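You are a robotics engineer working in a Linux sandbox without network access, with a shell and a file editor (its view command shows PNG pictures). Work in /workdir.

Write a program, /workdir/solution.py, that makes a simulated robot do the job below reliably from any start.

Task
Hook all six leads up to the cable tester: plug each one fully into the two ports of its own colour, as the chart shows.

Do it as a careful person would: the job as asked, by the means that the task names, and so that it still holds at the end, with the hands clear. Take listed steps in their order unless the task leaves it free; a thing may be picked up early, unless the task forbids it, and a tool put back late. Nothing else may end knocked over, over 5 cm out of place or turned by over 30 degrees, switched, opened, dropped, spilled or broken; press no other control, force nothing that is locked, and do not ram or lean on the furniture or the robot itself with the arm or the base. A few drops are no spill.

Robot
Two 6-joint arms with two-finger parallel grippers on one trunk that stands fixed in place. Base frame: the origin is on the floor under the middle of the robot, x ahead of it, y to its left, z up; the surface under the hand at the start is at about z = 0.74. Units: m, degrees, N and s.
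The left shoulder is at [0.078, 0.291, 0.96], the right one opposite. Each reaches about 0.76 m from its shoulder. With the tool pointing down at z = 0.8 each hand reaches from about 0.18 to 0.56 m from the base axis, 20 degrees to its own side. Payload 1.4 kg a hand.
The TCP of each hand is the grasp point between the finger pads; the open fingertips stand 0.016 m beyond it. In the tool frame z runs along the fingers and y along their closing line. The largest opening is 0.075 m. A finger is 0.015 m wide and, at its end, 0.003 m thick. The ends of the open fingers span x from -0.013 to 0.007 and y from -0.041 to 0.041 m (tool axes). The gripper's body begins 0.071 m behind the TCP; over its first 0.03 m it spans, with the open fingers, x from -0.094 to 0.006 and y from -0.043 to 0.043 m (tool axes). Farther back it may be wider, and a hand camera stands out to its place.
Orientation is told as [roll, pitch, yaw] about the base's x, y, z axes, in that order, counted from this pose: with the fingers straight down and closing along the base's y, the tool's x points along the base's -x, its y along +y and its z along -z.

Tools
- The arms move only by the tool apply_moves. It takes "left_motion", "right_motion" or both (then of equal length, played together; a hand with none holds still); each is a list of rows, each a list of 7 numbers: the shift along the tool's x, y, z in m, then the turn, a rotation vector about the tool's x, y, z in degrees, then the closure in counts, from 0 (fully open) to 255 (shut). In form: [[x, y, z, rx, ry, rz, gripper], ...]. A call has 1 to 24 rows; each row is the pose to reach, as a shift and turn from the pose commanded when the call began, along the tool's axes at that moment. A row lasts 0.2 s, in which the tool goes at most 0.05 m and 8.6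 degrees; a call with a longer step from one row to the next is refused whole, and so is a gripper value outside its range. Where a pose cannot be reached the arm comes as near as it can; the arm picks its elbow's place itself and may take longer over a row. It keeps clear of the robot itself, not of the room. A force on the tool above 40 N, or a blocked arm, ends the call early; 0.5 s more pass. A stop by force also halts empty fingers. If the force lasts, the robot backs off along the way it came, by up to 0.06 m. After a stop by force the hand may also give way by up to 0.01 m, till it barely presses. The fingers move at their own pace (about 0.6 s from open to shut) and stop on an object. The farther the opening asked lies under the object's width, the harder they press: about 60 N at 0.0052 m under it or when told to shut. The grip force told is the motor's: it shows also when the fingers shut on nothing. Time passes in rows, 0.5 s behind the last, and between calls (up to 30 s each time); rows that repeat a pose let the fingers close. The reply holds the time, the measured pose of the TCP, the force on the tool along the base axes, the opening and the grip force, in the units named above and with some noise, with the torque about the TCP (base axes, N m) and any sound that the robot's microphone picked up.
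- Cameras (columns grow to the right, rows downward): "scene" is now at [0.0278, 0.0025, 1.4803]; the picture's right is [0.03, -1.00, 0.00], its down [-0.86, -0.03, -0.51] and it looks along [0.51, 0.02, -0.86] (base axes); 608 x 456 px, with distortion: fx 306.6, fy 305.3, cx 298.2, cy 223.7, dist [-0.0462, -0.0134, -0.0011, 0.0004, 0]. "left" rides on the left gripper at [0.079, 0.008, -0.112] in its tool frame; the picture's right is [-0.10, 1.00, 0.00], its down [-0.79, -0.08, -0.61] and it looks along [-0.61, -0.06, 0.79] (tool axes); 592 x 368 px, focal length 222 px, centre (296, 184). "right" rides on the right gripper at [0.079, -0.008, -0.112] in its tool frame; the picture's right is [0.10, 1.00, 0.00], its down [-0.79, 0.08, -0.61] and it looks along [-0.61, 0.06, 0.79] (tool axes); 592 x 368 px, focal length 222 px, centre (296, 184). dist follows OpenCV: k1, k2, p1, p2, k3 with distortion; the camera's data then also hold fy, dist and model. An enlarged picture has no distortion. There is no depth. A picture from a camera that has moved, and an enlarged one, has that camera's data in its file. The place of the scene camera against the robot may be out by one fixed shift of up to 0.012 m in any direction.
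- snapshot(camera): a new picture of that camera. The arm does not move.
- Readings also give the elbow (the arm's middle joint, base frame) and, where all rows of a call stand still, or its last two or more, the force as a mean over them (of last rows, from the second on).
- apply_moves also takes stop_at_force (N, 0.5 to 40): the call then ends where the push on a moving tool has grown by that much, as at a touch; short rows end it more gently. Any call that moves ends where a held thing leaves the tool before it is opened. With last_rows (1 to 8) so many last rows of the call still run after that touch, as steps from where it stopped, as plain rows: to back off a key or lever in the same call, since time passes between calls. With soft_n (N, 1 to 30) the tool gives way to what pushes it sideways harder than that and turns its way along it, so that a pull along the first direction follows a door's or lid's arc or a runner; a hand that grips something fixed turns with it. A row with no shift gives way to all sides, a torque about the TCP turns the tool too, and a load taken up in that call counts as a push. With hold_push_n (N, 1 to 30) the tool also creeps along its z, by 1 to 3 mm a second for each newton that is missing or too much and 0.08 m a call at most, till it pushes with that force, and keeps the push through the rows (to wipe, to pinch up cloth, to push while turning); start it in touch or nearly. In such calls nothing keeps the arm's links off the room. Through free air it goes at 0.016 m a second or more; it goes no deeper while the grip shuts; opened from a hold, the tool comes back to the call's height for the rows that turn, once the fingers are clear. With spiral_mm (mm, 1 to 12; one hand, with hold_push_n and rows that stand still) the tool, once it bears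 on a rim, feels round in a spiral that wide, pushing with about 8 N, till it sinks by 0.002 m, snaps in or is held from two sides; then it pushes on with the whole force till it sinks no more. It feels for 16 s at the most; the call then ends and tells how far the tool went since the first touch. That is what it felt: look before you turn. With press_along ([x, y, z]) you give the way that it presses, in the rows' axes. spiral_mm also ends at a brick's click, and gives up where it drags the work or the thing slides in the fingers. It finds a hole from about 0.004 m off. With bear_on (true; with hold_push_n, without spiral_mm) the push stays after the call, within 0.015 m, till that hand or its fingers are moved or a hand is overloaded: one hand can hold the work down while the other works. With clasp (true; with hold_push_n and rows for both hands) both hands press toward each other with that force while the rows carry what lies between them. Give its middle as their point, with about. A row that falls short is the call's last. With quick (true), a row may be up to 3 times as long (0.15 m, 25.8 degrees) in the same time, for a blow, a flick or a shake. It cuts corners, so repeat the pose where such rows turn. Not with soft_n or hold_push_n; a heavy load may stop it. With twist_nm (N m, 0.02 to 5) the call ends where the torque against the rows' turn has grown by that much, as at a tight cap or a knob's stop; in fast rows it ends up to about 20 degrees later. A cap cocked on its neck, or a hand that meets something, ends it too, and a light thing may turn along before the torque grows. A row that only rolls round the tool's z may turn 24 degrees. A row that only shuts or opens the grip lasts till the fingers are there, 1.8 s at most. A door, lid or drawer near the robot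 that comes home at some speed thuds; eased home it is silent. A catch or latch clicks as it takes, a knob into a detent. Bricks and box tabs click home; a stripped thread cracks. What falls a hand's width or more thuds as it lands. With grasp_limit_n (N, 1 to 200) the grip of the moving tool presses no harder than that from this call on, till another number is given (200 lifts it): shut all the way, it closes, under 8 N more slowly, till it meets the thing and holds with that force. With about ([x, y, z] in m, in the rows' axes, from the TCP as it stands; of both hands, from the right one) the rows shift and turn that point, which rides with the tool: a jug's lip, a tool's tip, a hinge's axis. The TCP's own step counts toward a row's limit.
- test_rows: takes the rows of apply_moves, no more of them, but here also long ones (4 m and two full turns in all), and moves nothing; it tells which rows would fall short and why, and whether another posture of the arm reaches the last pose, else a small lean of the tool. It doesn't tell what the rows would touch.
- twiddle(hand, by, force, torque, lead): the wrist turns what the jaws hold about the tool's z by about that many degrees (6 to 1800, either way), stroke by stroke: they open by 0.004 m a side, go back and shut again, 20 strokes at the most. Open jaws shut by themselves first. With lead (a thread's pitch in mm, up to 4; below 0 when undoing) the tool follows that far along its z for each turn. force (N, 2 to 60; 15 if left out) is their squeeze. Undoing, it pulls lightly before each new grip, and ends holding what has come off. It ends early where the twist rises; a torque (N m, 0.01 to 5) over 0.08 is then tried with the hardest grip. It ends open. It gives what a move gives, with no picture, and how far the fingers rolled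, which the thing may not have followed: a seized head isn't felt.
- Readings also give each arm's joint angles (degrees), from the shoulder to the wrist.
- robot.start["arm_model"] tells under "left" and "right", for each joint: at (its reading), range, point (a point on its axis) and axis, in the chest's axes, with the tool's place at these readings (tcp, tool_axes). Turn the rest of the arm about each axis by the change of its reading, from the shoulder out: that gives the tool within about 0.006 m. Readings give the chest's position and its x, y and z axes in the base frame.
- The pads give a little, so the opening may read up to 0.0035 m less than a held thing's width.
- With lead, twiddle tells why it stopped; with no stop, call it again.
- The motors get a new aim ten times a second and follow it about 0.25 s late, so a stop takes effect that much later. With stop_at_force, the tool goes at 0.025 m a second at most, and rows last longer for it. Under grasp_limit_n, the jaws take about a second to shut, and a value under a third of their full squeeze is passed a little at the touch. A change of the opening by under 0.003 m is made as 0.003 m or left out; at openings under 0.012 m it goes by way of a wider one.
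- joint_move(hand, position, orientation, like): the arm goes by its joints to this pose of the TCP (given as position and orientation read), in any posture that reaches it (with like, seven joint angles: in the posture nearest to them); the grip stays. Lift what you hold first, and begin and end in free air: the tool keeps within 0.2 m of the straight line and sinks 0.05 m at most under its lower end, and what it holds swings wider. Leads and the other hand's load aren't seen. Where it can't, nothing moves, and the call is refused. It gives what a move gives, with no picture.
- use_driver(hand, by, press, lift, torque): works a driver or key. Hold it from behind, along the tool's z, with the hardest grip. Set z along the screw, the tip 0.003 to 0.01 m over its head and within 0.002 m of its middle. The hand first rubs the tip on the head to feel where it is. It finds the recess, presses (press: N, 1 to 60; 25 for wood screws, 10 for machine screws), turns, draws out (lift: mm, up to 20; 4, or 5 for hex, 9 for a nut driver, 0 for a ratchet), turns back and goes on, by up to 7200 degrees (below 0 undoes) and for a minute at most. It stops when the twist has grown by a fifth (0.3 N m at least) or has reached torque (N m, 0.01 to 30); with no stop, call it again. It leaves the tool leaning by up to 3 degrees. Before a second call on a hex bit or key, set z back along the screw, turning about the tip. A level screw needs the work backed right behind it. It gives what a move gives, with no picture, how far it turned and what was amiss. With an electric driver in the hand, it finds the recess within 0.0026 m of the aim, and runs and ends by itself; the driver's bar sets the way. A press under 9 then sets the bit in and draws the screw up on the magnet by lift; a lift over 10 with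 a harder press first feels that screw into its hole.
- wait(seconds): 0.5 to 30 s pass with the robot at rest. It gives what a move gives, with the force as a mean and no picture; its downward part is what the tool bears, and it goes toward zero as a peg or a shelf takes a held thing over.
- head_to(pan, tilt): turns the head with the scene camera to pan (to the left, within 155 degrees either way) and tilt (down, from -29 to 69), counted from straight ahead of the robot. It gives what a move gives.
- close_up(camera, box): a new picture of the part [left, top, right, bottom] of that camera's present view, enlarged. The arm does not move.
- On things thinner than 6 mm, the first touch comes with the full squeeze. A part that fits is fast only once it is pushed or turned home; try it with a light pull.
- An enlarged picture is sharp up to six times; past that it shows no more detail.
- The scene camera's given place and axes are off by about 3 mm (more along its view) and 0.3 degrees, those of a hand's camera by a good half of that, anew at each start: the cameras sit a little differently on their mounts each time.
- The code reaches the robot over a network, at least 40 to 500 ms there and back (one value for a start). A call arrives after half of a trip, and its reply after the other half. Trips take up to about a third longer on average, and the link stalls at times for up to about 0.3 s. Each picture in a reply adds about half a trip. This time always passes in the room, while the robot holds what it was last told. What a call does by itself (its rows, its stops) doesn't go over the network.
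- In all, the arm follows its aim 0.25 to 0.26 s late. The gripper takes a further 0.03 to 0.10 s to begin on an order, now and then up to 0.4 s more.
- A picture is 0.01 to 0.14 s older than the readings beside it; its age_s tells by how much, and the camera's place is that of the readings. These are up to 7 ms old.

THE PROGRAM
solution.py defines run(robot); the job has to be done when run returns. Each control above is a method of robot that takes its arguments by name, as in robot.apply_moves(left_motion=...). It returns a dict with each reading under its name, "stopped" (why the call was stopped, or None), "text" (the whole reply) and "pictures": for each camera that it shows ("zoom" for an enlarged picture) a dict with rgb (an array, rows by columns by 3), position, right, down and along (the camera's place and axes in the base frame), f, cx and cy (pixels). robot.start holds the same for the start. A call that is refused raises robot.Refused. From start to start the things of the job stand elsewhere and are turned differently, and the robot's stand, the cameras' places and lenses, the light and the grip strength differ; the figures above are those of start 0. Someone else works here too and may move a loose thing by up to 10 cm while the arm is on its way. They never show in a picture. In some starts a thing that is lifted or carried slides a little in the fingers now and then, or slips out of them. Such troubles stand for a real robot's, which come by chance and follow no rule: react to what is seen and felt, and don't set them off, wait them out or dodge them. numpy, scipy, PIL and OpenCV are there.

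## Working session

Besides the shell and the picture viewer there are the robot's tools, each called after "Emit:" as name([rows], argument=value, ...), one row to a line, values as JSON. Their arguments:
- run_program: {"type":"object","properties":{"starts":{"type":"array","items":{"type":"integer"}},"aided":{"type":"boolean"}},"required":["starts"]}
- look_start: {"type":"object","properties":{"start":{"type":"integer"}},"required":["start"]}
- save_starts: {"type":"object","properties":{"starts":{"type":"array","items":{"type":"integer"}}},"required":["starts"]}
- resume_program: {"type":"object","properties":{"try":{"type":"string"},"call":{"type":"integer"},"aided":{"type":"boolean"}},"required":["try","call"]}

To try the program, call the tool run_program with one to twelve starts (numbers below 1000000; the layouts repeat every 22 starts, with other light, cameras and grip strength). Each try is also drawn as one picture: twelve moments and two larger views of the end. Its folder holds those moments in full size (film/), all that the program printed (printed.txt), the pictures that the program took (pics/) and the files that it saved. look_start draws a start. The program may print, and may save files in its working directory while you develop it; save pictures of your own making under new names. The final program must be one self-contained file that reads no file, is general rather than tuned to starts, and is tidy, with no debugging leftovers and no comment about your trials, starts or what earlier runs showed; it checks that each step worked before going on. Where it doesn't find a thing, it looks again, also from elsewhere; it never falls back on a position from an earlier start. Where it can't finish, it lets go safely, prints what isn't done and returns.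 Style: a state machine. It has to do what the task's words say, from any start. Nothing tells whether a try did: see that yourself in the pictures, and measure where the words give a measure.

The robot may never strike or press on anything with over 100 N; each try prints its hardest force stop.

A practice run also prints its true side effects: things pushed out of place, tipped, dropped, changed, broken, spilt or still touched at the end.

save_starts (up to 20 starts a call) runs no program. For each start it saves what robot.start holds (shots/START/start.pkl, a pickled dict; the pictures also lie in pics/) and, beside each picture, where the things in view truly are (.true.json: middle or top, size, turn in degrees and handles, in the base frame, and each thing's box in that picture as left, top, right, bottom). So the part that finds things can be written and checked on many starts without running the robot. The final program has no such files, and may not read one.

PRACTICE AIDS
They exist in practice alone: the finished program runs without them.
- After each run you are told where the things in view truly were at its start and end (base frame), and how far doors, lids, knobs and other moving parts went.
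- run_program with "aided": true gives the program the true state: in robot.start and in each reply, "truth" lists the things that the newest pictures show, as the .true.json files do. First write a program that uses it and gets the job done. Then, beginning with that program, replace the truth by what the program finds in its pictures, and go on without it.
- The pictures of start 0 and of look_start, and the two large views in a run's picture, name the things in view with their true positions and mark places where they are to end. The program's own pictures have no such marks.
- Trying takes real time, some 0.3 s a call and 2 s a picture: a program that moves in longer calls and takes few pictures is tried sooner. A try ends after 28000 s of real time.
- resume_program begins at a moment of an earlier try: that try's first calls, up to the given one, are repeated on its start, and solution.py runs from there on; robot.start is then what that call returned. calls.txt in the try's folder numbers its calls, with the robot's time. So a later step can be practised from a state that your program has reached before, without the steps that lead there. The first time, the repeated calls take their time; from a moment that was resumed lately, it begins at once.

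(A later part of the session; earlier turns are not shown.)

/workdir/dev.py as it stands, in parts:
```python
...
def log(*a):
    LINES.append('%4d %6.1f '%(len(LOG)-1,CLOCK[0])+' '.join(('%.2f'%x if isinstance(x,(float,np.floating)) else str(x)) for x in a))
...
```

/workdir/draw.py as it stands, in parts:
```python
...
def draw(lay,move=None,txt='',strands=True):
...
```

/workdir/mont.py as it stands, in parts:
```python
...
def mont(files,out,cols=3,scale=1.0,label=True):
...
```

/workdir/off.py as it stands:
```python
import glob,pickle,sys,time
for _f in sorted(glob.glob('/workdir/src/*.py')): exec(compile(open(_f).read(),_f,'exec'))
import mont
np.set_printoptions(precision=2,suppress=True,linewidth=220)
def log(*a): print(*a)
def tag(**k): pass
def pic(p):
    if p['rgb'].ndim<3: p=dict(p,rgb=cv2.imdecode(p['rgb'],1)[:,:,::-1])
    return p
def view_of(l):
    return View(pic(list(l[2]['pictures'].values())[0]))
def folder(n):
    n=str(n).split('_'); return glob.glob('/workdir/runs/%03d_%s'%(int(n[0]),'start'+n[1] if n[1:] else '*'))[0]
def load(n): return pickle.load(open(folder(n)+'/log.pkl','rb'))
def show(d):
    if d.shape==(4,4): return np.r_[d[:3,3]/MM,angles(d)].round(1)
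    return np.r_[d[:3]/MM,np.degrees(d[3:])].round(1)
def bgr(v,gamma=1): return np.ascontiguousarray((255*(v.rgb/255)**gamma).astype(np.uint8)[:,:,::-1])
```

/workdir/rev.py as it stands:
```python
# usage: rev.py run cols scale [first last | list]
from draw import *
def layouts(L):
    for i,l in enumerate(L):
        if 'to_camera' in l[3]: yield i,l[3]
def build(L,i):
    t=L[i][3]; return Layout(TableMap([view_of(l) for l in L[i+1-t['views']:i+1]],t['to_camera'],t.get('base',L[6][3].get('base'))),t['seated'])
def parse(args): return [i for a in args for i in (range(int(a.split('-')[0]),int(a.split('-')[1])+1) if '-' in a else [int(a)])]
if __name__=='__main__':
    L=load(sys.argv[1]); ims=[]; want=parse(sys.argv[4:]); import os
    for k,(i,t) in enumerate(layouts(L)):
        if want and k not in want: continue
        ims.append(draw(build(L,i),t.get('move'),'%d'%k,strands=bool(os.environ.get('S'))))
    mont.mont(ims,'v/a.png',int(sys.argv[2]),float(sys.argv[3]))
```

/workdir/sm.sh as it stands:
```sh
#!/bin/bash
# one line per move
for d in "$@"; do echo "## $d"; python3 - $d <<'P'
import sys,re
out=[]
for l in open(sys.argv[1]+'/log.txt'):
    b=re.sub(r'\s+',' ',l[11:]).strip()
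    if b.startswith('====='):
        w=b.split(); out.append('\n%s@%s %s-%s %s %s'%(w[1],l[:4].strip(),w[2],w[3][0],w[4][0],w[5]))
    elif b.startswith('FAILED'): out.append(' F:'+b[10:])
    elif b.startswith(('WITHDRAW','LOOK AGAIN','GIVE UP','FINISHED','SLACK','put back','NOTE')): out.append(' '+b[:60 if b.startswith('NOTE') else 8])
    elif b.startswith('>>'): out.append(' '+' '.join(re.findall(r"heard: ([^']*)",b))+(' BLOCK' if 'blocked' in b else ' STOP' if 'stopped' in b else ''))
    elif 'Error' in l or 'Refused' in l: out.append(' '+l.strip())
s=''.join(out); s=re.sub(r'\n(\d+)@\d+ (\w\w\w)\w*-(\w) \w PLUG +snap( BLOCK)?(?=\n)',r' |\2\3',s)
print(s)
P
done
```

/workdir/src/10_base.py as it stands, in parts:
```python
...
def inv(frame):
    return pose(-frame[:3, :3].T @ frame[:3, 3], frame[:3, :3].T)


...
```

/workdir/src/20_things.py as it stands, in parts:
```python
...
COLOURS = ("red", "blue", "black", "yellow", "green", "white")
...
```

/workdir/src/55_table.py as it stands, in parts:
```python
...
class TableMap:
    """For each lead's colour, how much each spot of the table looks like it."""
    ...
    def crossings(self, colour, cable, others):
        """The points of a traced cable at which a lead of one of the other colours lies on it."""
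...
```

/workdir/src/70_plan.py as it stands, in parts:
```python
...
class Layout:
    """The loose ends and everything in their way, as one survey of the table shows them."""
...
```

Emit:
run_program(starts=[0,1,3,5,8,10], aided=true)

```text
start 0: the program ran to its end; ended at 794 s after 698 calls; force stops 2, the hardest at 52 N; side effects: none; picture: runs/015_start0/film.png
truly, at the start (base frame, m): white lead middle [0.341, 0.076, 0.743]; white plug middle [0.49, 0.124, 0.747], turned -81.0 degrees; white plug middle [0.501, 0.073, 0.747], turned -87.0 degrees; yellow lead middle [0.359, 0.368, 0.742]; yellow plug middle [0.507, 0.377, 0.746], turned -97.0 degrees; yellow plug middle [0.501, 0.326, 0.746], turned -97.0 degrees; green lead middle [0.34, -0.122, 0.743]; green plug middle [0.485, -0.103, 0.746], turned -93.0 degrees; green plug middle [0.48, -0.154, 0.746], turned -96.0 degrees; blue lead middle [0.329, 0.268, 0.742]; blue plug middle [0.473, 0.241, 0.747], turned -111.0 degrees; blue plug middle [0.455, 0.192, 0.747], turned -111.0 degrees; red lead middle [0.324, 0.037, 0.743]; red plug middle [0.467, 0.021, 0.746], turned -109.0 degrees; red plug middle [0.457, -0.03, 0.746], turned -104.0 degrees; black lead middle [0.324, -0.186, 0.743]
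truly, at the end (base frame, m): white lead middle [0.439, -0.035, 0.764]; white plug middle [0.546, 0.112, 0.782], turned -90.0 degrees; white plug middle [0.547, -0.238, 0.782], turned -90.0 degrees; yellow lead middle [0.431, 0.031, 0.766]; yellow plug middle [0.542, 0.202, 0.782], turned -89.0 degrees; yellow plug middle [0.542, -0.147, 0.782], turned -91.0 degrees; green lead middle [0.434, -0.016, 0.764]; green plug middle [0.54, 0.157, 0.782], turned -88.0 degrees; green plug middle [0.539, -0.192, 0.782], turned -92.0 degrees; blue lead middle [0.433, 0.12, 0.76]; blue plug middle [0.541, 0.292, 0.782], turned -89.0 degrees; blue plug middle [0.541, -0.057, 0.782], turned -91.0 degrees; red lead middle [0.424, 0.067, 0.752]; red plug middle [0.493, -0.029, 0.746], turned -112.0 degrees; red plug middle [0.538, -0.011, 0.782], turned -94.0 degrees; black lead middle [0.385, -0.046, 0.756]
Not plugged in: red SEND, black SEND
real 1265 cpu 60

start 1: the program ran to its end; ended at 780 s after 661 calls; force stops 2, the hardest at 43 N; side effects: none; picture: runs/015_start1/film.png
truly, at the start (base frame, m): white lead middle [0.277, 0.002, 0.742]; white plug middle [0.426, 0.058, 0.747], turned -79.0 degrees; white plug middle [0.436, 0.007, 0.747], turned -79.0 degrees; yellow lead middle [0.316, 0.4, 0.742]; yellow plug middle [0.461, 0.373, 0.746], turned -111.0 degrees; yellow plug middle [0.443, 0.324, 0.746], turned -111.0 degrees; green lead middle [0.292, -0.233, 0.742]; green plug middle [0.428, -0.179, 0.746], turned -79.0 degrees; green plug middle [0.438, -0.23, 0.746], turned -79.0 degrees; blue lead middle [0.299, 0.272, 0.742]; blue plug middle [0.43, 0.204, 0.747], turned -128.0 degrees; blue plug middle [0.398, 0.163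, 0.747], turned -128.0 degrees; red lead middle [0.305, -0.146, 0.742]; red plug middle [0.432, -0.073, 0.746], turned -70.0 degrees; red plug middle [0.449, -0.122, 0.746], turned -70.0 degrees; black lead middle [0.317, -0.409, 0.742]
truly, at the end (base frame, m): white lead middle [0.379, -0.099, 0.756]; white plug middle [0.496, 0.062, 0.782], turned -90.0 degrees; white plug middle [0.497, -0.288, 0.782], turned -90.0 degrees; yellow lead middle [0.381, -0.022, 0.764]; yellow plug middle [0.492, 0.152, 0.782], turned -90.0 degrees; yellow plug middle [0.491, -0.198, 0.782], turned -90.0 degrees; green lead middle [0.381, -0.067, 0.761]; green plug middle [0.49, 0.107, 0.782], turned -89.0 degrees; green plug middle [0.489, -0.242, 0.782], turned -91.0 degrees; blue lead middle [0.382, 0.068, 0.759]; blue plug middle [0.491, 0.242, 0.782], turned -89.0 degrees; blue plug middle [0.491, -0.107, 0.782], turned -91.0 degrees; red lead middle [0.383, 0.092, 0.759]; red plug middle [0.488, 0.286, 0.782], turned -86.0 degrees; red plug middle [0.488, -0.062, 0.781], turned -91.0 degrees; black lead middle [0.377, 0.021, 0.762]
All six leads are hooked up.
real 1095 cpu 38

start 3: the program ran to its end; ended at 1035 s after 654 calls; force stops 1, the hardest at 40 N; side effects: none; picture: runs/015_start3/film.png
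truly, at the start (base frame, m): white lead middle [0.356, 0.058, 0.742]; white plug middle [0.514, 0.061, 0.747], turned -98.0 degrees; white plug middle [0.507, 0.009, 0.747], turned -98.0 degrees; yellow lead middle [0.354, 0.206, 0.744]; yellow plug middle [0.471, 0.293, 0.746], turned -68.0 degrees; yellow plug middle [0.498, 0.248, 0.746], turned -66.0 degrees; green lead middle [0.287, -0.192, 0.744]; green plug middle [0.428, -0.14, 0.746], turned -76.0 degrees; green plug middle [0.428, -0.192, 0.746], turned -85.0 degrees; blue lead middle [0.344, 0.206, 0.744]; blue plug middle [0.488, 0.179, 0.747], turned -107.0 degrees; blue plug middle [0.47, 0.13, 0.747], turned -108.0 degrees; red lead middle [0.369, -0.069, 0.742]; red plug middle [0.513, -0.044, 0.746], turned -90.0 degrees; red plug middle [0.513, -0.096, 0.746], turned -90.0 degrees; black lead middle [0.319, -0.236, 0.742]
truly, at the end (base frame, m): white lead middle [0.431, -0.116, 0.757]; white plug middle [0.547, 0.062, 0.782], turned -90.0 degrees; white plug middle [0.545, -0.288, 0.782], turned -90.0 degrees; yellow lead middle [0.458, -0.014, 0.767]; yellow plug middle [0.542, 0.152, 0.782], turned 90.0 degrees; yellow plug middle [0.542, -0.197, 0.782], turned -91.0 degrees; green lead middle [0.442, -0.081, 0.759]; green plug middle [0.54, 0.107, 0.782], turned -89.0 degrees; green plug middle [0.54, -0.243, 0.782], turned -90.0 degrees; blue lead middle [0.454, 0.039, 0.757]; blue plug middle [0.541, 0.241, 0.782], turned -88.0 degrees; blue plug middle [0.541, -0.108, 0.782], turned -89.0 degrees; red lead middle [0.457, 0.079, 0.763]; red plug middle [0.538, 0.287, 0.782], turned -89.0 degrees; red plug middle [0.538, -0.063, 0.782], turned -90.0 degrees; black lead middle [0.428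, 0.022, 0.761]
All six leads are hooked up.
real 1307 cpu 54

start 5: the program ran to its end; ended at 939 s after 842 calls; force stops 27, the hardest at 64 N; side effects: none; picture: runs/015_start5/film.png
truly, at the start (base frame, m): white lead middle [0.34, 0.132, 0.743]; white plug middle [0.501, 0.092, 0.747], turned -112.0 degrees; white plug middle [0.464, 0.046, 0.747], turned -107.0 degrees; yellow lead middle [0.322, 0.376, 0.742]; yellow plug middle [0.47, 0.368, 0.746], turned -103.0 degrees; yellow plug middle [0.458, 0.317, 0.746], turned -103.0 degrees; green lead middle [0.364, -0.238, 0.742]; green plug middle [0.5, -0.185, 0.746], turned -79.0 degrees; green plug middle [0.51, -0.236, 0.746], turned -79.0 degrees; blue lead middle [0.339, 0.118, 0.744]; blue plug middle [0.459, 0.201, 0.747], turned -66.0 degrees; blue plug middle [0.482, 0.158, 0.748], turned -60.0 degrees; red lead middle [0.326, -0.089, 0.742]; red plug middle [0.467, -0.05, 0.746], turned -85.0 degrees; red plug middle [0.472, -0.102, 0.746], turned -85.0 degrees; black lead middle [0.323, -0.345, 0.742]
truly, at the end (base frame, m): white lead middle [0.43, -0.098, 0.758]; white plug middle [0.547, 0.062, 0.782], turned -90.0 degrees; white plug middle [0.547, -0.288, 0.782], turned -90.0 degrees; yellow lead middle [0.431, -0.022, 0.762]; yellow plug middle [0.542, 0.152, 0.782], turned -90.0 degrees; yellow plug middle [0.541, -0.198, 0.782], turned -90.0 degrees; green lead middle [0.433, -0.072, 0.759]; green plug middle [0.539, 0.107, 0.782], turned -88.0 degrees; green plug middle [0.539, -0.242, 0.782], turned -91.0 degrees; blue lead middle [0.434, 0.065, 0.76]; blue plug middle [0.541, 0.242, 0.782], turned -89.0 degrees; blue plug middle [0.541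, -0.107, 0.781], turned -92.0 degrees; red lead middle [0.431, 0.101, 0.758]; red plug middle [0.538, 0.287, 0.782], turned -89.0 degrees; red plug middle [0.538, -0.063, 0.781], turned -90.0 degrees; black lead middle [0.35, -0.183, 0.751]
Not plugged in: black SEND
real 1386 cpu 56

start 8: the program ran to its end; ended at 776 s after 615 calls; force stops 1, the hardest at 44 N; side effects: none; picture: runs/015_start8/film.png
truly, at the start (base frame, m): white lead middle [0.331, 0.014, 0.744]; white plug middle [0.489, -0.007, 0.747], turned -104.0 degrees; white plug middle [0.471, -0.057, 0.747], turned -105.0 degrees; yellow lead middle [0.307, 0.215, 0.742]; yellow plug middle [0.454, 0.23, 0.746], turned -95.0 degrees; yellow plug middle [0.45, 0.178, 0.746], turned -95.0 degrees; green lead middle [0.342, -0.239, 0.742]; green plug middle [0.479, -0.288, 0.746], turned -120.0 degrees; green plug middle [0.453, -0.333, 0.746], turned -120.0 degrees; blue lead middle [0.352, -0.011, 0.743]; blue plug middle [0.45, 0.093, 0.747], turned -60.0 degrees; blue plug middle [0.487, 0.054, 0.747], turned -55.0 degrees; red lead middle [0.31, -0.132, 0.742]; red plug middle [0.457, -0.127, 0.746], turned -98.0 degrees; red plug middle [0.449, -0.178, 0.746], turned -98.0 degrees; black lead middle [0.404, -0.451, 0.742]
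truly, at the end (base frame, m): white lead middle [0.468, -0.171, 0.772]; white plug middle [0.547, -0.038, 0.782], turned -90.0 degrees; white plug middle [0.547, -0.387, 0.782], turned -91.0 degrees; yellow lead middle [0.431, -0.134, 0.76]; yellow plug middle [0.542, 0.052, 0.782], turned -89.0 degrees; yellow plug middle [0.542, -0.298, 0.782], turned -90.0 degrees; green lead middle [0.442, -0.179, 0.761]; green plug middle [0.54, 0.007, 0.782], turned -88.0 degrees; green plug middle [0.539, -0.343, 0.781], turned -90.0 degrees; blue lead middle [0.457, -0.039, 0.767]; blue plug middle [0.541, 0.142, 0.782], turned -89.0 degrees; blue plug middle [0.541, -0.207, 0.782], turned -92.0 degrees; red lead middle [0.435, 0.009, 0.754]; red plug middle [0.538, 0.187, 0.782], turned -89.0 degrees; red plug middle [0.538, -0.163, 0.782], turned -90.0 degrees; black lead middle [0.34, -0.233, 0.75]
Not plugged in: black SEND
real 1100 cpu 55

start 10: the program ran to its end; ended at 767 s after 611 calls; force stops 0; side effects: none; picture: runs/015_start10/film.png
truly, at the start (base frame, m): white lead middle [0.326, -0.037, 0.742]; white plug middle [0.481, -0.074, 0.747], turned -113.0 degrees; white plug middle [0.461, -0.121, 0.747], turned -113.0 degrees; yellow lead middle [0.342, 0.217, 0.742]; yellow plug middle [0.49, 0.228, 0.746], turned -96.0 degrees; yellow plug middle [0.484, 0.176, 0.746], turned -96.0 degrees; green lead middle [0.318, -0.418, 0.745]; green plug middle [0.424, -0.319, 0.747], turned -59.0 degrees; green plug middle [0.452, -0.362, 0.747], turned -60.0 degrees; blue lead middle [0.307, 0.021, 0.744]; blue plug middle [0.446, 0.07, 0.747], turned -81.0 degrees; blue plug middle [0.454, 0.019, 0.747], turned -81.0 degrees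; red lead middle [0.331, -0.281, 0.744]; red plug middle [0.445, -0.183, 0.746], turned -60.0 degrees; red plug middle [0.464, -0.232, 0.746], turned -64.0 degrees; black lead middle [0.36, -0.397, 0.743]
truly, at the end (base frame, m): white lead middle [0.441, -0.233, 0.761]; white plug middle [0.546, -0.088, 0.782], turned -90.0 degrees; white plug middle [0.546, -0.437, 0.782], turned -91.0 degrees; yellow lead middle [0.431, -0.172, 0.765]; yellow plug middle [0.542, 0.002, 0.782], turned -90.0 degrees; yellow plug middle [0.542, -0.347, 0.782], turned -91.0 degrees; green lead middle [0.437, -0.224, 0.758]; green plug middle [0.54, -0.043, 0.782], turned -90.0 degrees; green plug middle [0.539, -0.393, 0.781], turned -90.0 degrees; blue lead middle [0.434, -0.081, 0.759]; blue plug middle [0.541, 0.092, 0.782], turned -88.0 degrees; blue plug middle [0.54, -0.257, 0.782], turned -92.0 degrees; red lead middle [0.43, -0.045, 0.756]; red plug middle [0.538, 0.137, 0.782], turned -89.0 degrees; red plug middle [0.538, -0.212, 0.782], turned -90.0 degrees; black lead middle [0.382, -0.155, 0.746]
Not plugged in: black SEND, black RETURN
real 1100 cpu 60
```

```bash
cd /workdir; ./sm.sh runs/015_* | cut -c1-220
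```

```text
## runs/015_start0
 |whiS |redR |bluS |greR |whiR
5@174 black-S r TUG
6@189 black-R r TUG
7@204 red-S l TUG
8@220 red-S r TUG F:take_cable
9@234 red-S r TUG F:take_cable
10@248 red-S l TUG |bluR |greS
13@327 red-S l TUG F:take_cable
14@342 yellow-R l LIFT |yelS
16@383 yellow-R r PLUG  BLOCK  BLOCK  BLOCK WITHDRAW  STOP WITHDRAW WITHDRAW snap
17@481 red-S l TUG  STOP
18@498 black-S r LIFT
19@514 black-S l TUG
20@529 black-S r TUG  |blaR
22@572 black-S r TUG  STOP F:take_cable
23@586 black-S r TUG F:take_cable
24@601 red-S l TUG F:take_cable
25@616 black-S r TUG
26@632 red-S l TUG
27@647 black-S l TUG 
28@663 red-S r TUG
29@678 black-S l TUG 
30@694 red-S l PLUG GIVE UP
## runs/015_start1
 |whiS
1@55 red-S r LIFT |redR |bluS
4@128 green-R r PLUG WITHDRAW WITHDRAW snap
5@209 red-S l PLUG WITHDRAW snap |whiR
7@298 blue-R l PLUG WITHDRAW WITHDRAW WITHDRAW WITHDRAW F:withdraw put back |greS |bluR
10@442 black-S r LIFT |blaR |blaS
13@515 yellow-R l LIFT  STOP F:lay_down
14@531 yellow-S l PLUG  BLOCK  BLOCK  BLOCK  BLOCK WITHDRAW snap
15@595 yellow-R l LIFT
16@610 yellow-R r PLUG  STOP WITHDRAW snap FINISHED
## runs/015_start10
 |whiS |redR |bluS |greR |whiR |bluR |redS
7@234 black-R r SLIDE
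8@249 green-S r TUG
9@264 black-S r SLIDE
10@279 black-S r LIFT
11@295 green-S r TUG
12@310 green-S r TUG
13@325 black-S r SLIDE F:take_plug
14@339 black-S r TUG |greS
16@384 black-S r SLIDE
17@400 black-S r LIFT
18@415 black-R r PLUG F:take_plug
19@429 black-R r PLUG F:take_plug
20@439 black-R r SLIDE F:take_plug
21@453 black-R r SLIDE F:take_plug
22@468 black-R r SLIDE F:take_plug
23@478 black-R r SLIDE F:take_plug
24@492 black-R r SLIDE F:take_plug
25@507 yellow-R l LIFT |yelS |yelR
28@577 black-R l TUG
29@592 black-R l TUG
30@607 black-R r PLUG GIVE UP
## runs/015_start3
 |whiS
1@59 red-S r LIFT |redR |bluS |greR
5@156 white-R r PLUG  BLOCK  BLOCK snap BLOCK |redS |greS
8@257 black-S r TUG
9@273 yellow-S l TUG |bluR
11@313 yellow-R l LIFT pop |redS
13@371 yellow-R l LIFT  STOP F:take_plug
14@385 yellow-R l LIFT
15@401 yellow-S l SLIDE
16@416 yellow-S l SLIDE
17@431 yellow-S l SLIDE
18@446 yellow-R l LIFT
19@461 yellow-R l LIFT
20@476 yellow-S l LIFT
21@491 yellow-S l LIFT
22@506 yellow-R r LIFT |yelS |yelR
25@577 black-S r LIFT |blaR
27@618 black-S l PLUG snap FINISHED
## runs/015_start5

0@25 white-R l LIFT
1@40 red-S r LIFT |whiS |redR |bluS |greR |redS
7@202 green-S r LIFT |greS |whiR
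10@279 blue-R r PLUG F:gauge put back
11@297 blue-R r PLUG  BLOCK  STOP  BLOCK  BLOCK WITHDRAW  BLOCK  BLOCK  BLOCK  STOP WITHDRAW WITHDRAW  STOP  STOP  STOP  STOP  STOP  STOP WITHDRAW  STOP F:withdraw put back
12@412 blue-R r PLUG  STOP  STOP  STOP  STOP  STOP WITHDRAW WITHDRAW  STOP  STOP  STOP  STOP  STOP WITHDRAW  STOP  STOP  BLOCK  STOP  BLOCK WITHDRAW F:withdraw put back
13@542 blue-R r PLUG  BLOCK  STOP  STOP  STOP WITHDRAW snap
14@600 yellow-R l LIFT  STOP F:lay_down |yelS |yelR
17@678 black-S r LIFT  STOP F:lay_down |blaR
19@724 black-S l PLUG  F:approach 
20@730 black-S r LIFT
21@745 black-S l PLUG  F:approach 
22@751 black-S l PLUG  F:approach 
23@757 black-S r TUG
24@773 black-S r LIFT
25@789 black-S l PLUG  F:approach 
26@795 black-S l PLUG  F:approach 
27@801 black-S r TUG
28@817 black-S r LIFT
29@832 black-S l PLUG  F:approach 
30@838 black-S l PLUG GIVE UP
## runs/015_start8

0@25 white-R r LIFT |redR |whiS |bluS |greR |bluR |whiR
7@226 red-S l PLUG  STOP F:carry put back
8@243 red-S r TUG
9@259 red-S l PLUG F:take_plug |greS |redS
12@333 yellow-R l LIFT |yelS |yelR
15@410 black-S r LIFT |blaR
17@455 black-S r TUG
18@471 black-S r LIFT
19@486 black-S l PLUG  F:approach 
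20@492 black-S l PLUG  F:approach 
21@498 black-S r TUG
22@514 black-S l PLUG  F:approach 
23@520 black-S r TUG
24@536 black-S r LIFT
25@552 black-S l PLUG  F:approach 
26@558 black-S l PLUG  F:approach 
27@564 black-S r TUG
28@580 black-S r TUG
29@596 black-S r LIFT
30@611 black-S l PLUG GIVE UP
```

```bash
cd /workdir && cat > lg.sh <<'E'
#!/bin/bash
# lg.sh RUN_START first last : log lines of calls
d=$(ls -d runs/$(printf %03d ${1%_*})_start${1#*_}); awk -v a=$2 -v b=$3 '$1>=a && $1<=b' $d/log.txt | cut -c1-4,12- | sed 's/  */ /g' | cut -c1-${4:-200}
E
chmod +x lg.sh; ./lg.sh 15_5 724 730 420; ./lg.sh 15_8 486 490 420; ./lg.sh 15_5 600 612 300;  ./lg.sh 15_5 678 690 300; ./lg.sh 15_1 515 527 300
```

```text
 724 ranks bla-S 2.4
 724 ===== 19 black SEND left PLUG [-243.6 -88.6 70. ] [ 0. -24.] 
 725 >> ['left hand out of reach, approached as far as the arm can: row 16 (row 16: joint 4 at its end (1 is at the shoulder); short by 0.018 m and 2.0 degrees)']
 725 FAILED in approach
 726 >> ['left hand out of reach, approached as far as the arm can: row 1 (row 1: joint 4 at its end (1 is at the shoulder); short by 0.015 m and 0.0 degrees)']
 730 ranks bla-S 2.9
 730 ===== 20 black SEND right LIFT [-243.9 -89.6 71.5] [-0. 0.] [-230. -72. 68.7]
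 486 ranks bla-S 2.4
 486 ===== 19 black SEND left PLUG [-218.8 22.5 60. ] [ 0. -12.] 
 487 >> ['left hand out of reach, approached as far as the arm can: row 15 (row 15: joint 4 at its end (1 is at the shoulder); short by 0.021 m and 2.0 degrees)']
 487 FAILED in approach
 488 >> ['left hand out of reach, approached as far as the arm can: row 1 (row 1: joint 4 at its end (1 is at the shoulder); short by 0.014 m and 0.0 degrees)']
 600 ranks yel-R 4.7 bla-S 4.7 yel-S 10.8 bla-R 10.8
 600 ===== 14 yellow RETURN left LIFT [-100.3 317.4 -11.5] [-0. 0.] [-230. 72. -44.3]
 605 sight [ 1.2 -0.4 -1.4 -0. 0.6 -2.1] 0.96
 608 shut [ 0.4 4.2 -0.3 0.2 0.1 0.5] push 18.50 width 10.50 12.00
 609 >> ['stopped in row 21 (left hand): the force on the tool passed its limit at 49 N (the readings are from after the stop); the commanded pose is now the measured one']
 609 FAILED in lay_down
 678 ranks bla-S 4.7 bla-R 10.8
 678 ===== 17 black SEND right LIFT [ -88.5 -317.9 -3. ] [-0. 0.] [-230. -96. 43.9]
 683 sight [ 2.9 0.4 -1.1 0.2 -0.9 3.2] 1.00
 685 shut [-0.9 -0.5 -0.7 0. 0.1 0.5] push 4.40 width 20.10 21.00
 686 >> ['stopped in row 21 (right hand): the force on the tool passed its limit at 40 N (the readings are from after the stop); the commanded pose is now the measured one']
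 686 FAILED in lay_down
 515 ranks yel-R 4.7 yel-S 10.8
 515 ===== 13 yellow RETURN left LIFT [-68.5 325.4 -18.5] [-0. 0.] [-215. 96. -47.8]
 520 sight [ 3.8 -0.1 -0.9 -0. 0.9 -2.5] 0.91
 522 shut [-0.7 0.1 -1.1 0. 0.2 0.1] push 0.60 width 10.30 12.00
 523 >> ['stopped in row 21 (left hand): the force on the tool passed its limit at 43 N (the readings are from after the stop); the commanded pose is now the measured one']
 523 FAILED in lay_down
```

```bash
cd /workdir && ./lg.sh 15_5 279 345 150; echo; ./lg.sh 15_1 298 350 150 | grep -v miss
```

```text
 279 ranks blu-R 2.5 yel-R 4.7 bla-S 4.7 yel-S 10.8 bla-R 10.8
 279 ===== 10 blue RETURN right PLUG [-55. 130.4 47. ] [-0. 0.] 
 284 sight [ 5.7 1.3 -1.8 0.4 2.6 -0.2] 0.54
 284 sight raised [ 2.4 1. -0.7 0.5 4.2 0. ] 0.55
 284 sight raised [-10.3 1.4 14.4 -8.9 -14.6 -17.6] 0.27
 284 sight raised [-15. 5.8 23.9 19.8 -5.7 9. ] 0.08
 286 shut [ 6.7 1.1 6.3 0. -1.6 -0.2] push 4.70 width 14.70 16.00
 289 gauge [ 2.8 0.1 -2.9 -0.9 9.6 -0.8] change [-9.5 -0.5 5.5] 0.65
 289 clearance 0.00
 289 FAILED in gauge
 289 put back [-65. -12. 2.5 0. 0. -30.8]
 297 ranks blu-R 3.0 yel-R 4.7 bla-S 4.7 yel-S 10.8 bla-R 10.8
 297 ===== 11 blue RETURN right PLUG [-25.5 -18. -13. ] [-0. 0.] 
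 302 sight [-2.7 -0.8 -0.5 1. 2.1 -0.6] 0.59
 302 sight raised [-2.6 -0.8 -1.2 1.2 15.2 -0.4] 0.96
 302 sight raised [-2.4 -0.3 10. 2.1 -9.4 0.8] 0.48
 302 sight raised [ -9.3 -3.3 25.9 7.6 -27.5 -2.2] 0.12
 304 shut [-1.4 1.1 -1.4 0.2 -0.1 -0.2] push 2.00 width 15.00 16.00
 307 gauge [16.2 0.6 1.5 0.1 9.5 1.1] change [-3.5 -0.4 -5.8] 0.60
 307 clearance 9.88
 309 miss [-1.4 0.87 -2.28]
 311 miss [-0.19 0.3 -1.41]
 313 miss [-0.1 0.71 0.03]
 315 press to 4.0 f 3 tip [3.15 0.9 0.88] [-7.7, -1.5, 3.5]
 317 press to 11.2 f 20 tip [5.87 0.82 0.37] [-10.5, 0.7, 11.1]
 318 >> ['stopped in row 8 (right hand): the arm was blocked; the commanded pose is now the measured one']
 319 press to 13.0 f 26 tip [6.12 0.81 0.25] [-5.5, 1.7, 3.2]
 320 >> ['stopped in row 7 (right hand): the force on the tool passed its limit at 45 N (the readings are from after the stop); the commanded pose is 
 321 press to 13.0 f 32 tip [6.2 0.85 0.18] [-6.0, 1.7, -0.8]
 322 >> ['stopped in row 9 (right hand): the arm was blocked; the commanded pose is now the measured one']
 323 press to 13.0 f 34 tip [ 6.3 0.67 -0.22] [-5.5, 0.8, -1.8]
 324 >> ['stopped in row 8 (right hand): the arm was blocked; the commanded pose is now the measured one']
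 325 press to 13.0 f 34 tip [ 6.39 0.78 -0.38] [-6.2, -0.4, -0.8]
 326 WITHDRAW
 329 press to 0.4 f -2 tip [ 6.25 0.73 -0.23] [13.6, 5.5, -12.1]
 331 press to 0.2 f -2 tip [ 6.18 0.73 -0.23] [11.3, 2.6, -13.9]
 333 press to 0.2 f -2 tip [ 6.08 0.73 -0.21] [13.3, 3.3, -15.9]
 335 press to 0.1 f -2 tip [ 6. 0.68 -0.2 ] [16.5, 2.6, -13.7]
 337 press to -0.0 f -2 tip [ 5.86 0.69 -0.17] [13.0, 3.0, -15.2]
 339 press to -0.1 f -2 tip [ 5.75 0.65 -0.18] [12.4, 2.0, -15.9]
 341 press to -0.3 f -2 tip [-6.86 -0.7 -4.8 ] [0.6, 0.2, -2.4]
 345 gauge [17. 0.9 3.1 0.3 4. 1.6] change [ 0.5 1.8 -5.6] 0.51
 345 clearance 9.85

 298 ranks blu-R 2.5 gre-S 2.5 bla-S 4.7 yel-R 4.7 bla-R 10.7 yel-S 10.8
 298 ===== 7 blue RETURN left PLUG [-108.7 165. -34. ] [-0. 0.] 
 303 sight [ 0. -0.9 -1.3 -0. 0.3 -2.7] 1.00
 306 shut [0.1 1.3 0.5 0.3 0.1 0.2] push 17.30 width 15.10 16.00
 309 gauge [20.8 0.1 6. -0.4 -0.2 0.4] change [ 1.8 2.1 -0.5] 0.62
 309 clearance 10.94
 321 WITHDRAW
 324 press to 24.6 f -2 tip [ 1.11 -2.85 -14.8 ] [-9.1, 4.6, -0.4]
 328 gauge [21.5 0. 6. -0. -1. 0.5] change [ 0.7 -0. -0.8] 0.59
 328 clearance 11.02
 338 press to 4.0 f 3 tip [ 2.12 3.01 -1.91] [-8.5, 7.5, 1.7]
 338 WITHDRAW
 341 press to -3.9 f -2 tip [-11.94 1.63 -6.87] [4.5, -6.6, -1.6]
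 345 gauge [21.6 -0. 6. 0.3 -0.9 0.4] change [ 0.1 -0.1 0.1] 0.59
 345 clearance 11.22
```

```bash
cd /workdir && ./lg.sh 15_1 309 380 150 | grep -E "miss|look|SLACK"; cat t4.py; python3 t4.py 15_5 284 289 302 307 345 2>&1 | tail -3; python3 - <<'E'
from off import *
L=load('15_1')
for i in (310,312,314,316): print(L[i][2]['left_joint angles'], L[i][2]['left_position'],L[i][2]['left_force'])
print(L[0][2]['arm_model']['left']['range'])
L=load('15_5')
for i in (608,609,610,611,612): print(L[i][0],len(list(L[i][1].values())[0]),L[i][2]['left_joint angles'], L[i][2]['left_position'],L[i][2]['left_force'])
print(L[725][2]['left_joint angles'])
E
```

```text
 311 miss [ 1.24 5.63 -8.65]
 313 miss [ 2.34 4.06 -4.4 ]
 315 miss [ 0.05 0.9 -5.37]
 317 miss [-0.89 1.98 -2.5 ]
 319 miss [ 0.92 -0.24 4.4 ]
 321 miss [-0.09 -1.35 1.53]
 330 miss [ 0. 4.33 -5.57]
 332 miss [ 1.55 2.28 -5.08]
 334 miss [ 0.3 3.57 -3.94]
 336 miss [-0.75 0.22 0.88]
 347 miss [-0.5 5.5 -6.55]
 349 miss [ 1.62 3.06 -5.42]
 351 miss [-0.67 4.04 -5.18]
 353 miss [ 0.38 -0.54 3.09]
 355 miss [-0.46 -2.09 -1.43]
 357 miss [-2.29 0.36 -3.65]
 364 miss [ 1.22 5.46 -8.27]
 366 miss [ 1.65 6.18 -6.73]
 368 miss [ 1.48 -1.33 3.61]
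 370 miss [-0.1 0.14 -4.17]
 372 miss [-1.2 1.74 -2.32]
 374 miss [ 0.53 -2.53 4.57]
from off import *
L=load(sys.argv[1]); ims=[]
for i in map(int,sys.argv[2:]):
    l=L[i]; v=view_of(l); m=l[3]['mount']; H=l[3].get('fit',l[3]['guess']); S=Silhouette(l[3]['colour'])
    im=bgr(v,.7)
    for p in S.rim(v,inv(m)@H)[1][::2]: cv2.circle(im,tuple(p.round().astype(int)),1,(255,0,255),-1)
    im=np.ascontiguousarray(im[::-1,::-1][30:-30,135:-135]); cv2.putText(im,str(i),(4,22),0,.7,(0,255,255),2); ims.append(im)
mont.mont(ims,'v/a.png',5,1)
[49.0, 64.5, 0.0, 54.7, 37.2, 117.5, 41.0] [0.4687, -0.0928, 0.7775] [-4.6, 4.9, 1.4]
[49.2, 64.6, 0.0, 53.5, 38.2, 117.5, 41.1] [0.4689, -0.0958, 0.7821] [-3.1, 4.7, -0.6]
[49.6, 64.4, 0.0, 53.9, 37.7, 117.3, 41.1] [0.4661, -0.0994, 0.7823] [4.2, -5.6, -1.6]
[49.6, 64.2, 0.0, 53.5, 38.7, 117.3, 41.1] [0.466, -0.0981, 0.7857] [1.8, -1.3, -2.4]
[[-148.0, 173.0], [-88.0, 118.0], [0.0, 0.0], [2.0, 175.0], [-88.0, 88.0], [2.0, 178.0], [-118.0, 118.0]]
apply_moves 1 [-6.1, 31.6, 0.0, 130.5, -16.8, 78.2, -17.7] [0.4531, 0.3214, 0.7494] [0.6, 0.0, 0.0]
apply_moves 21 [38.5, 25.6, 0.0, 142.8, -24.0, 86.9, -5.8] [0.328, 0.0808, 0.7491] [-1.0, 0.8, 0.7]
apply_moves 2 [38.5, 24.2, 0.0, 142.9, -22.2, 86.9, -5.8] [0.326, 0.0825, 0.7532] [1.6, -0.1, -3.3]
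apply_moves 2 [38.4, 24.1, 0.0, 143.0, -21.7, 86.9, -5.9] [0.3249, 0.0841, 0.7531] [2.1, -1.4, -3.2]
apply_moves 1 [38.3, 24.2, 0.0, 143.2, -21.7, 86.8, -5.9] [0.3239, 0.0857, 0.752] [1.0, -1.2, -0.5]
[60.7, 44.1, 0.0, 62.5, 86.7, 124.3, 103.5]
```

View /workdir/v/a.png

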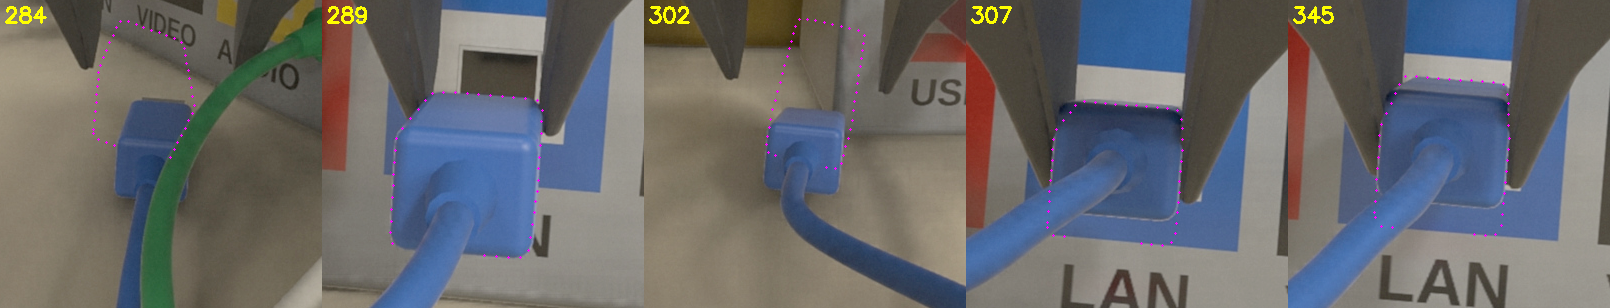

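```bash
cd /workdir && cat > rv.py <<'E'
# rv.py cols scale RUN:idx,idx ...
from rev import *
import os
ims=[]
for a in sys.argv[3:]:
    r,idx=a.split(':'); L=load(r); ls=list(layouts(L)); n=-1; by={}
    for i,t in ls:
        mv=t.get('move') or next((l[3]['move'] for l in L[i+1:i+14] if 'move' in l[3] and 'to_camera' not in l[3]),None)
        by[n+1]=(i,t,mv); n+=mv is not None
    for k in parse(idx.split(',')):
        if k in by: i,t,mv=by[k]; ims.append(draw(build(L,i),mv,'%s:%d'%(r,k),strands=bool(os.environ.get('S'))))
mont.mont(ims,'v/a.png',int(sys.argv[1]),float(sys.argv[2]))
E
python3 rv.py 3 .75 15_1:7,8 15_0:4,5,6,7,11,13,18,19,21,30 15_8:7,8,9
```

```text
(no output)
```

View /workdir/v/a.png

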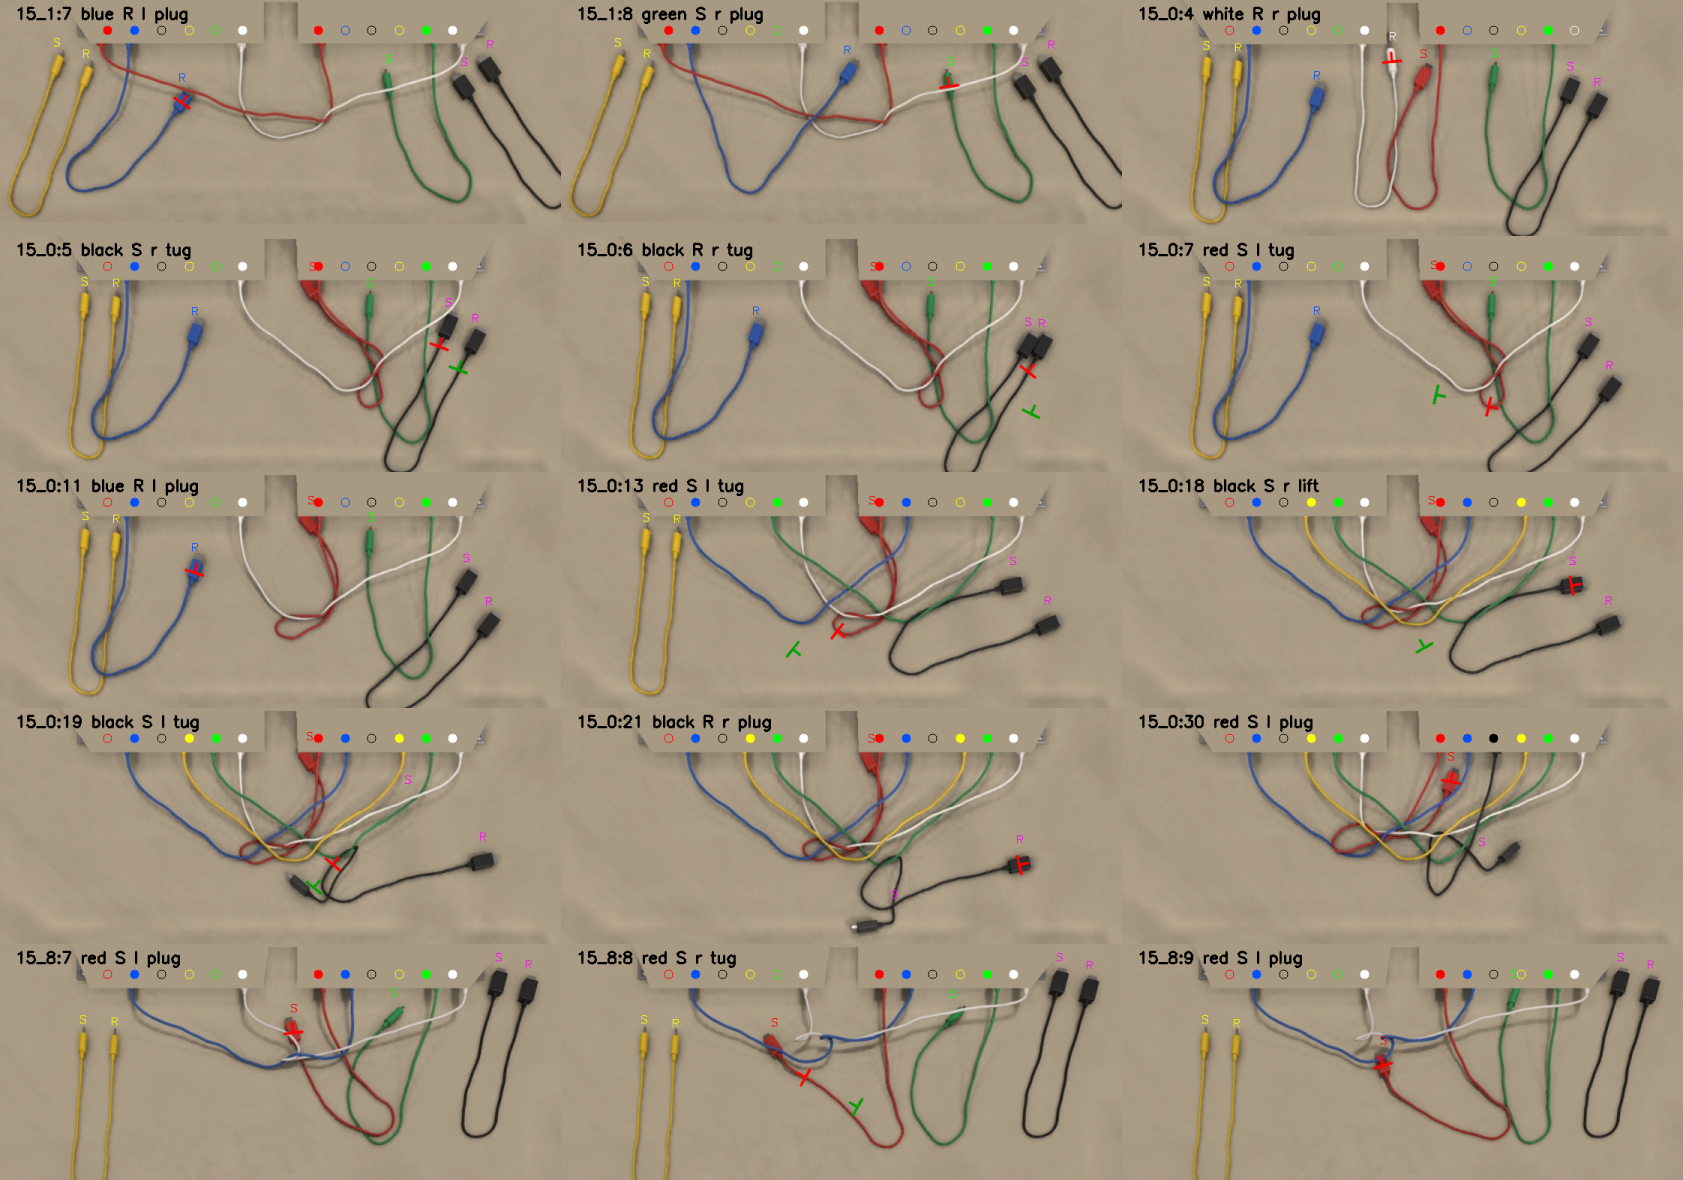

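```bash
cd /workdir && python3 rv.py 3 .75 15_3:5,7,8,10,11,12,13,22,25 15_10:4,5,7,10,16,18
```

```text
(no output)
```

View /workdir/v/a.png

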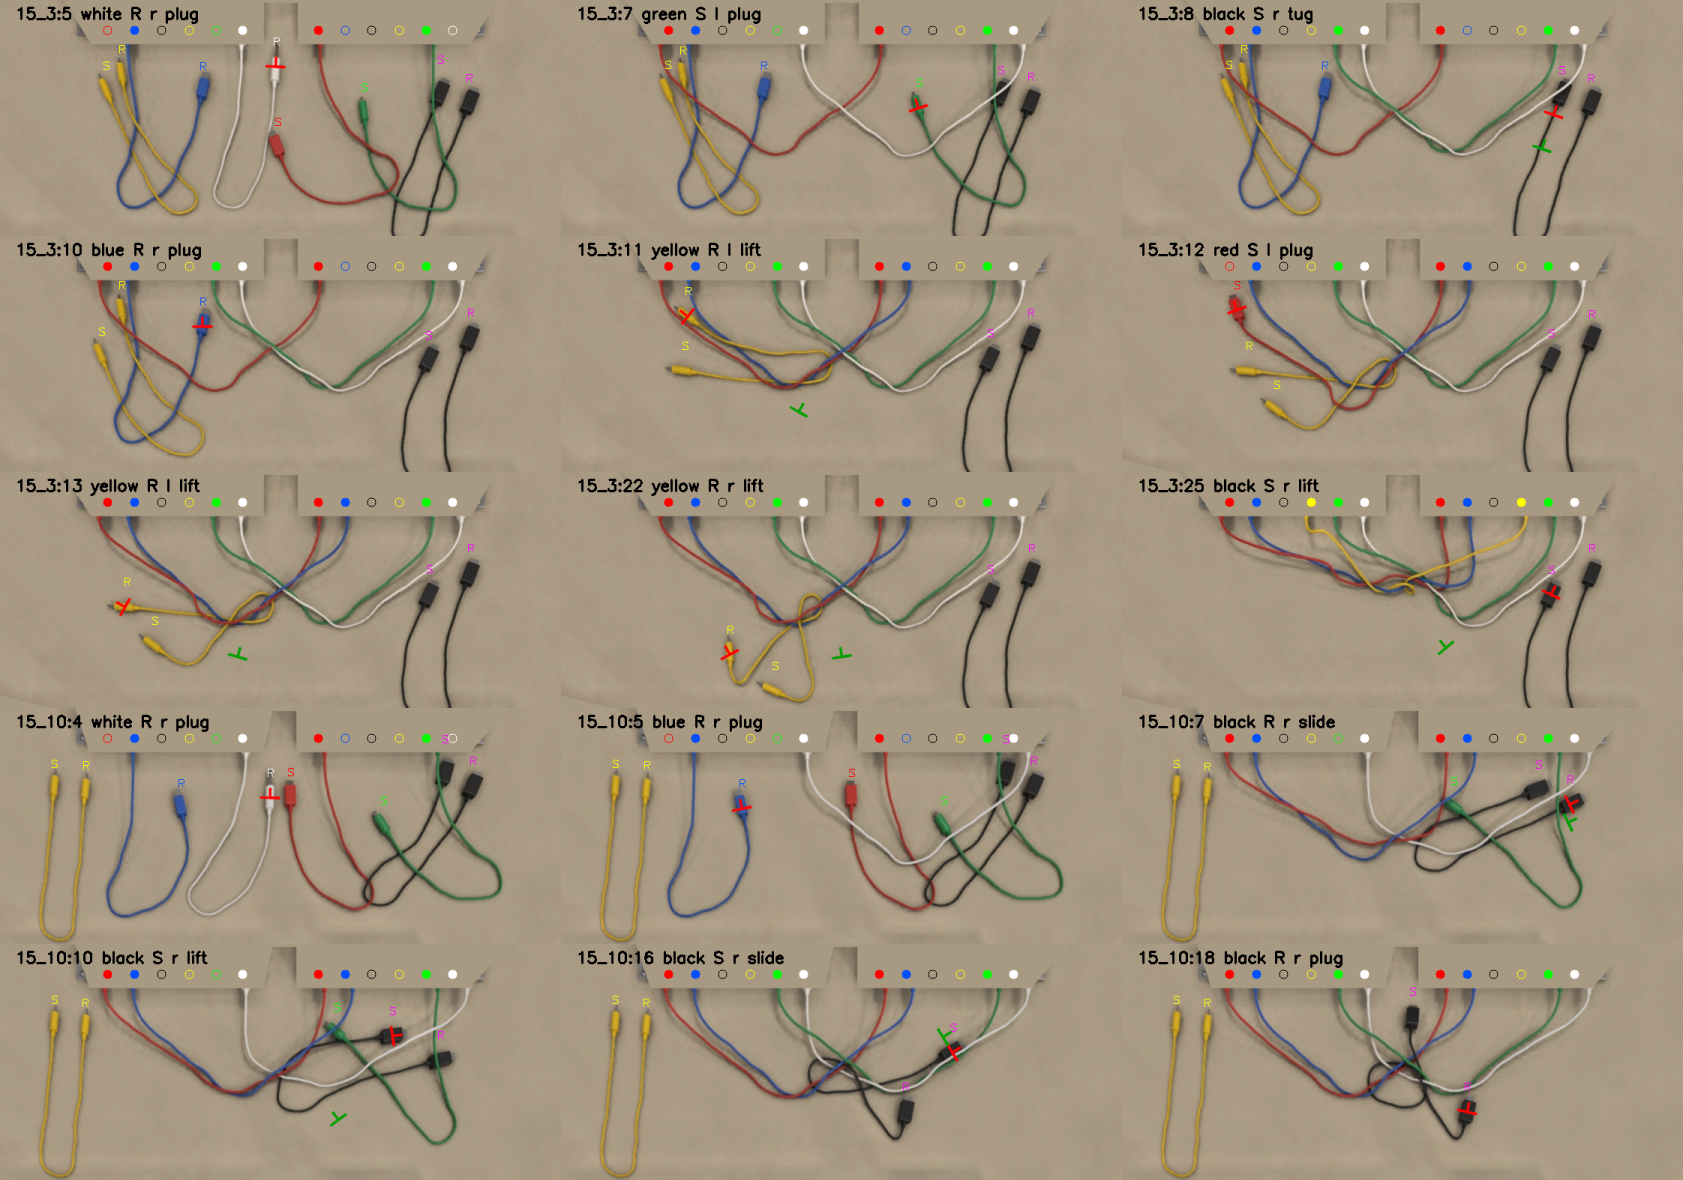

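```bash
cd /workdir && cat > t18.py <<'E'
from draw import *
ims=[]
for s in (0,3,5,6,7,8,9,10):
    L=load(f'9_{s}'); base=L[7][3]['base']; views=[view_of(l) for l in L[7:10]]
    M=TableMap(views,inv(base@views[0].read),base); lay=Layout(M,set())
    out=[]
    for n,e in lay.ends.items():
        for c in COLOURS:
            if c!=n[0]:
                p=M.crossings(n[0],e.cable,[c])
                if len(p):
                    idx=sorted(set(int(np.argmin(np.linalg.norm(e.cable-q,axis=1))) for q in p)); idx=[i for k,i in enumerate(idx) if k==0 or i-idx[k-1]>2]
                    out.append('%s-%s under %s %s'%(n[0][:3],n[1][0],c[:3],idx))
    print(s,'; '.join(out))
    im=np.clip(M.rgb[:,:,::-1]*1.25,0,255).astype(np.uint8)[90:384,150:-150].copy(); cv2.putText(im,str(s),(5,25),0,.8,(0,0,0),2); ims.append(im)
mont.mont(ims,'v/a.png',3,.9)
import glob
mont.mont([cv2.imread(glob.glob('shots/%d/pics/*scene.png'%s)[0]) for s in (1,2,3,8,9,10)],'v/b.png',3,.7)
E
python3 t18.py
```

```text
0 red-S under whi [39]; bla-S under gre [29]; whi-R under red [21]
3 blu-R under yel [35]; blu-S under yel [12]; bla-S under gre [25]; yel-R under blu [27]; yel-S under blu [22]
5 blu-R under whi [25]; whi-S under blu [9, 24]; whi-R under blu [33]
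6 red-S under whi [36]; red-R under whi [32]; whi-R under red [22]
7 red-S under whi [24]; bla-S under gre [24]; gre-R under bla [45]; whi-R under red [36]
8 blu-S under whi [30]; blu-R under whi [10, 22]; whi-S under blu [20]
9 blu-S under yel [25]; yel-R under blu [29]; yel-S under blu [23, 33]
10 red-R under bla [38, 44]; bla-R under gre [23, 36]; bla-S under gre [14, 27]; whi-S under blu [28]
```

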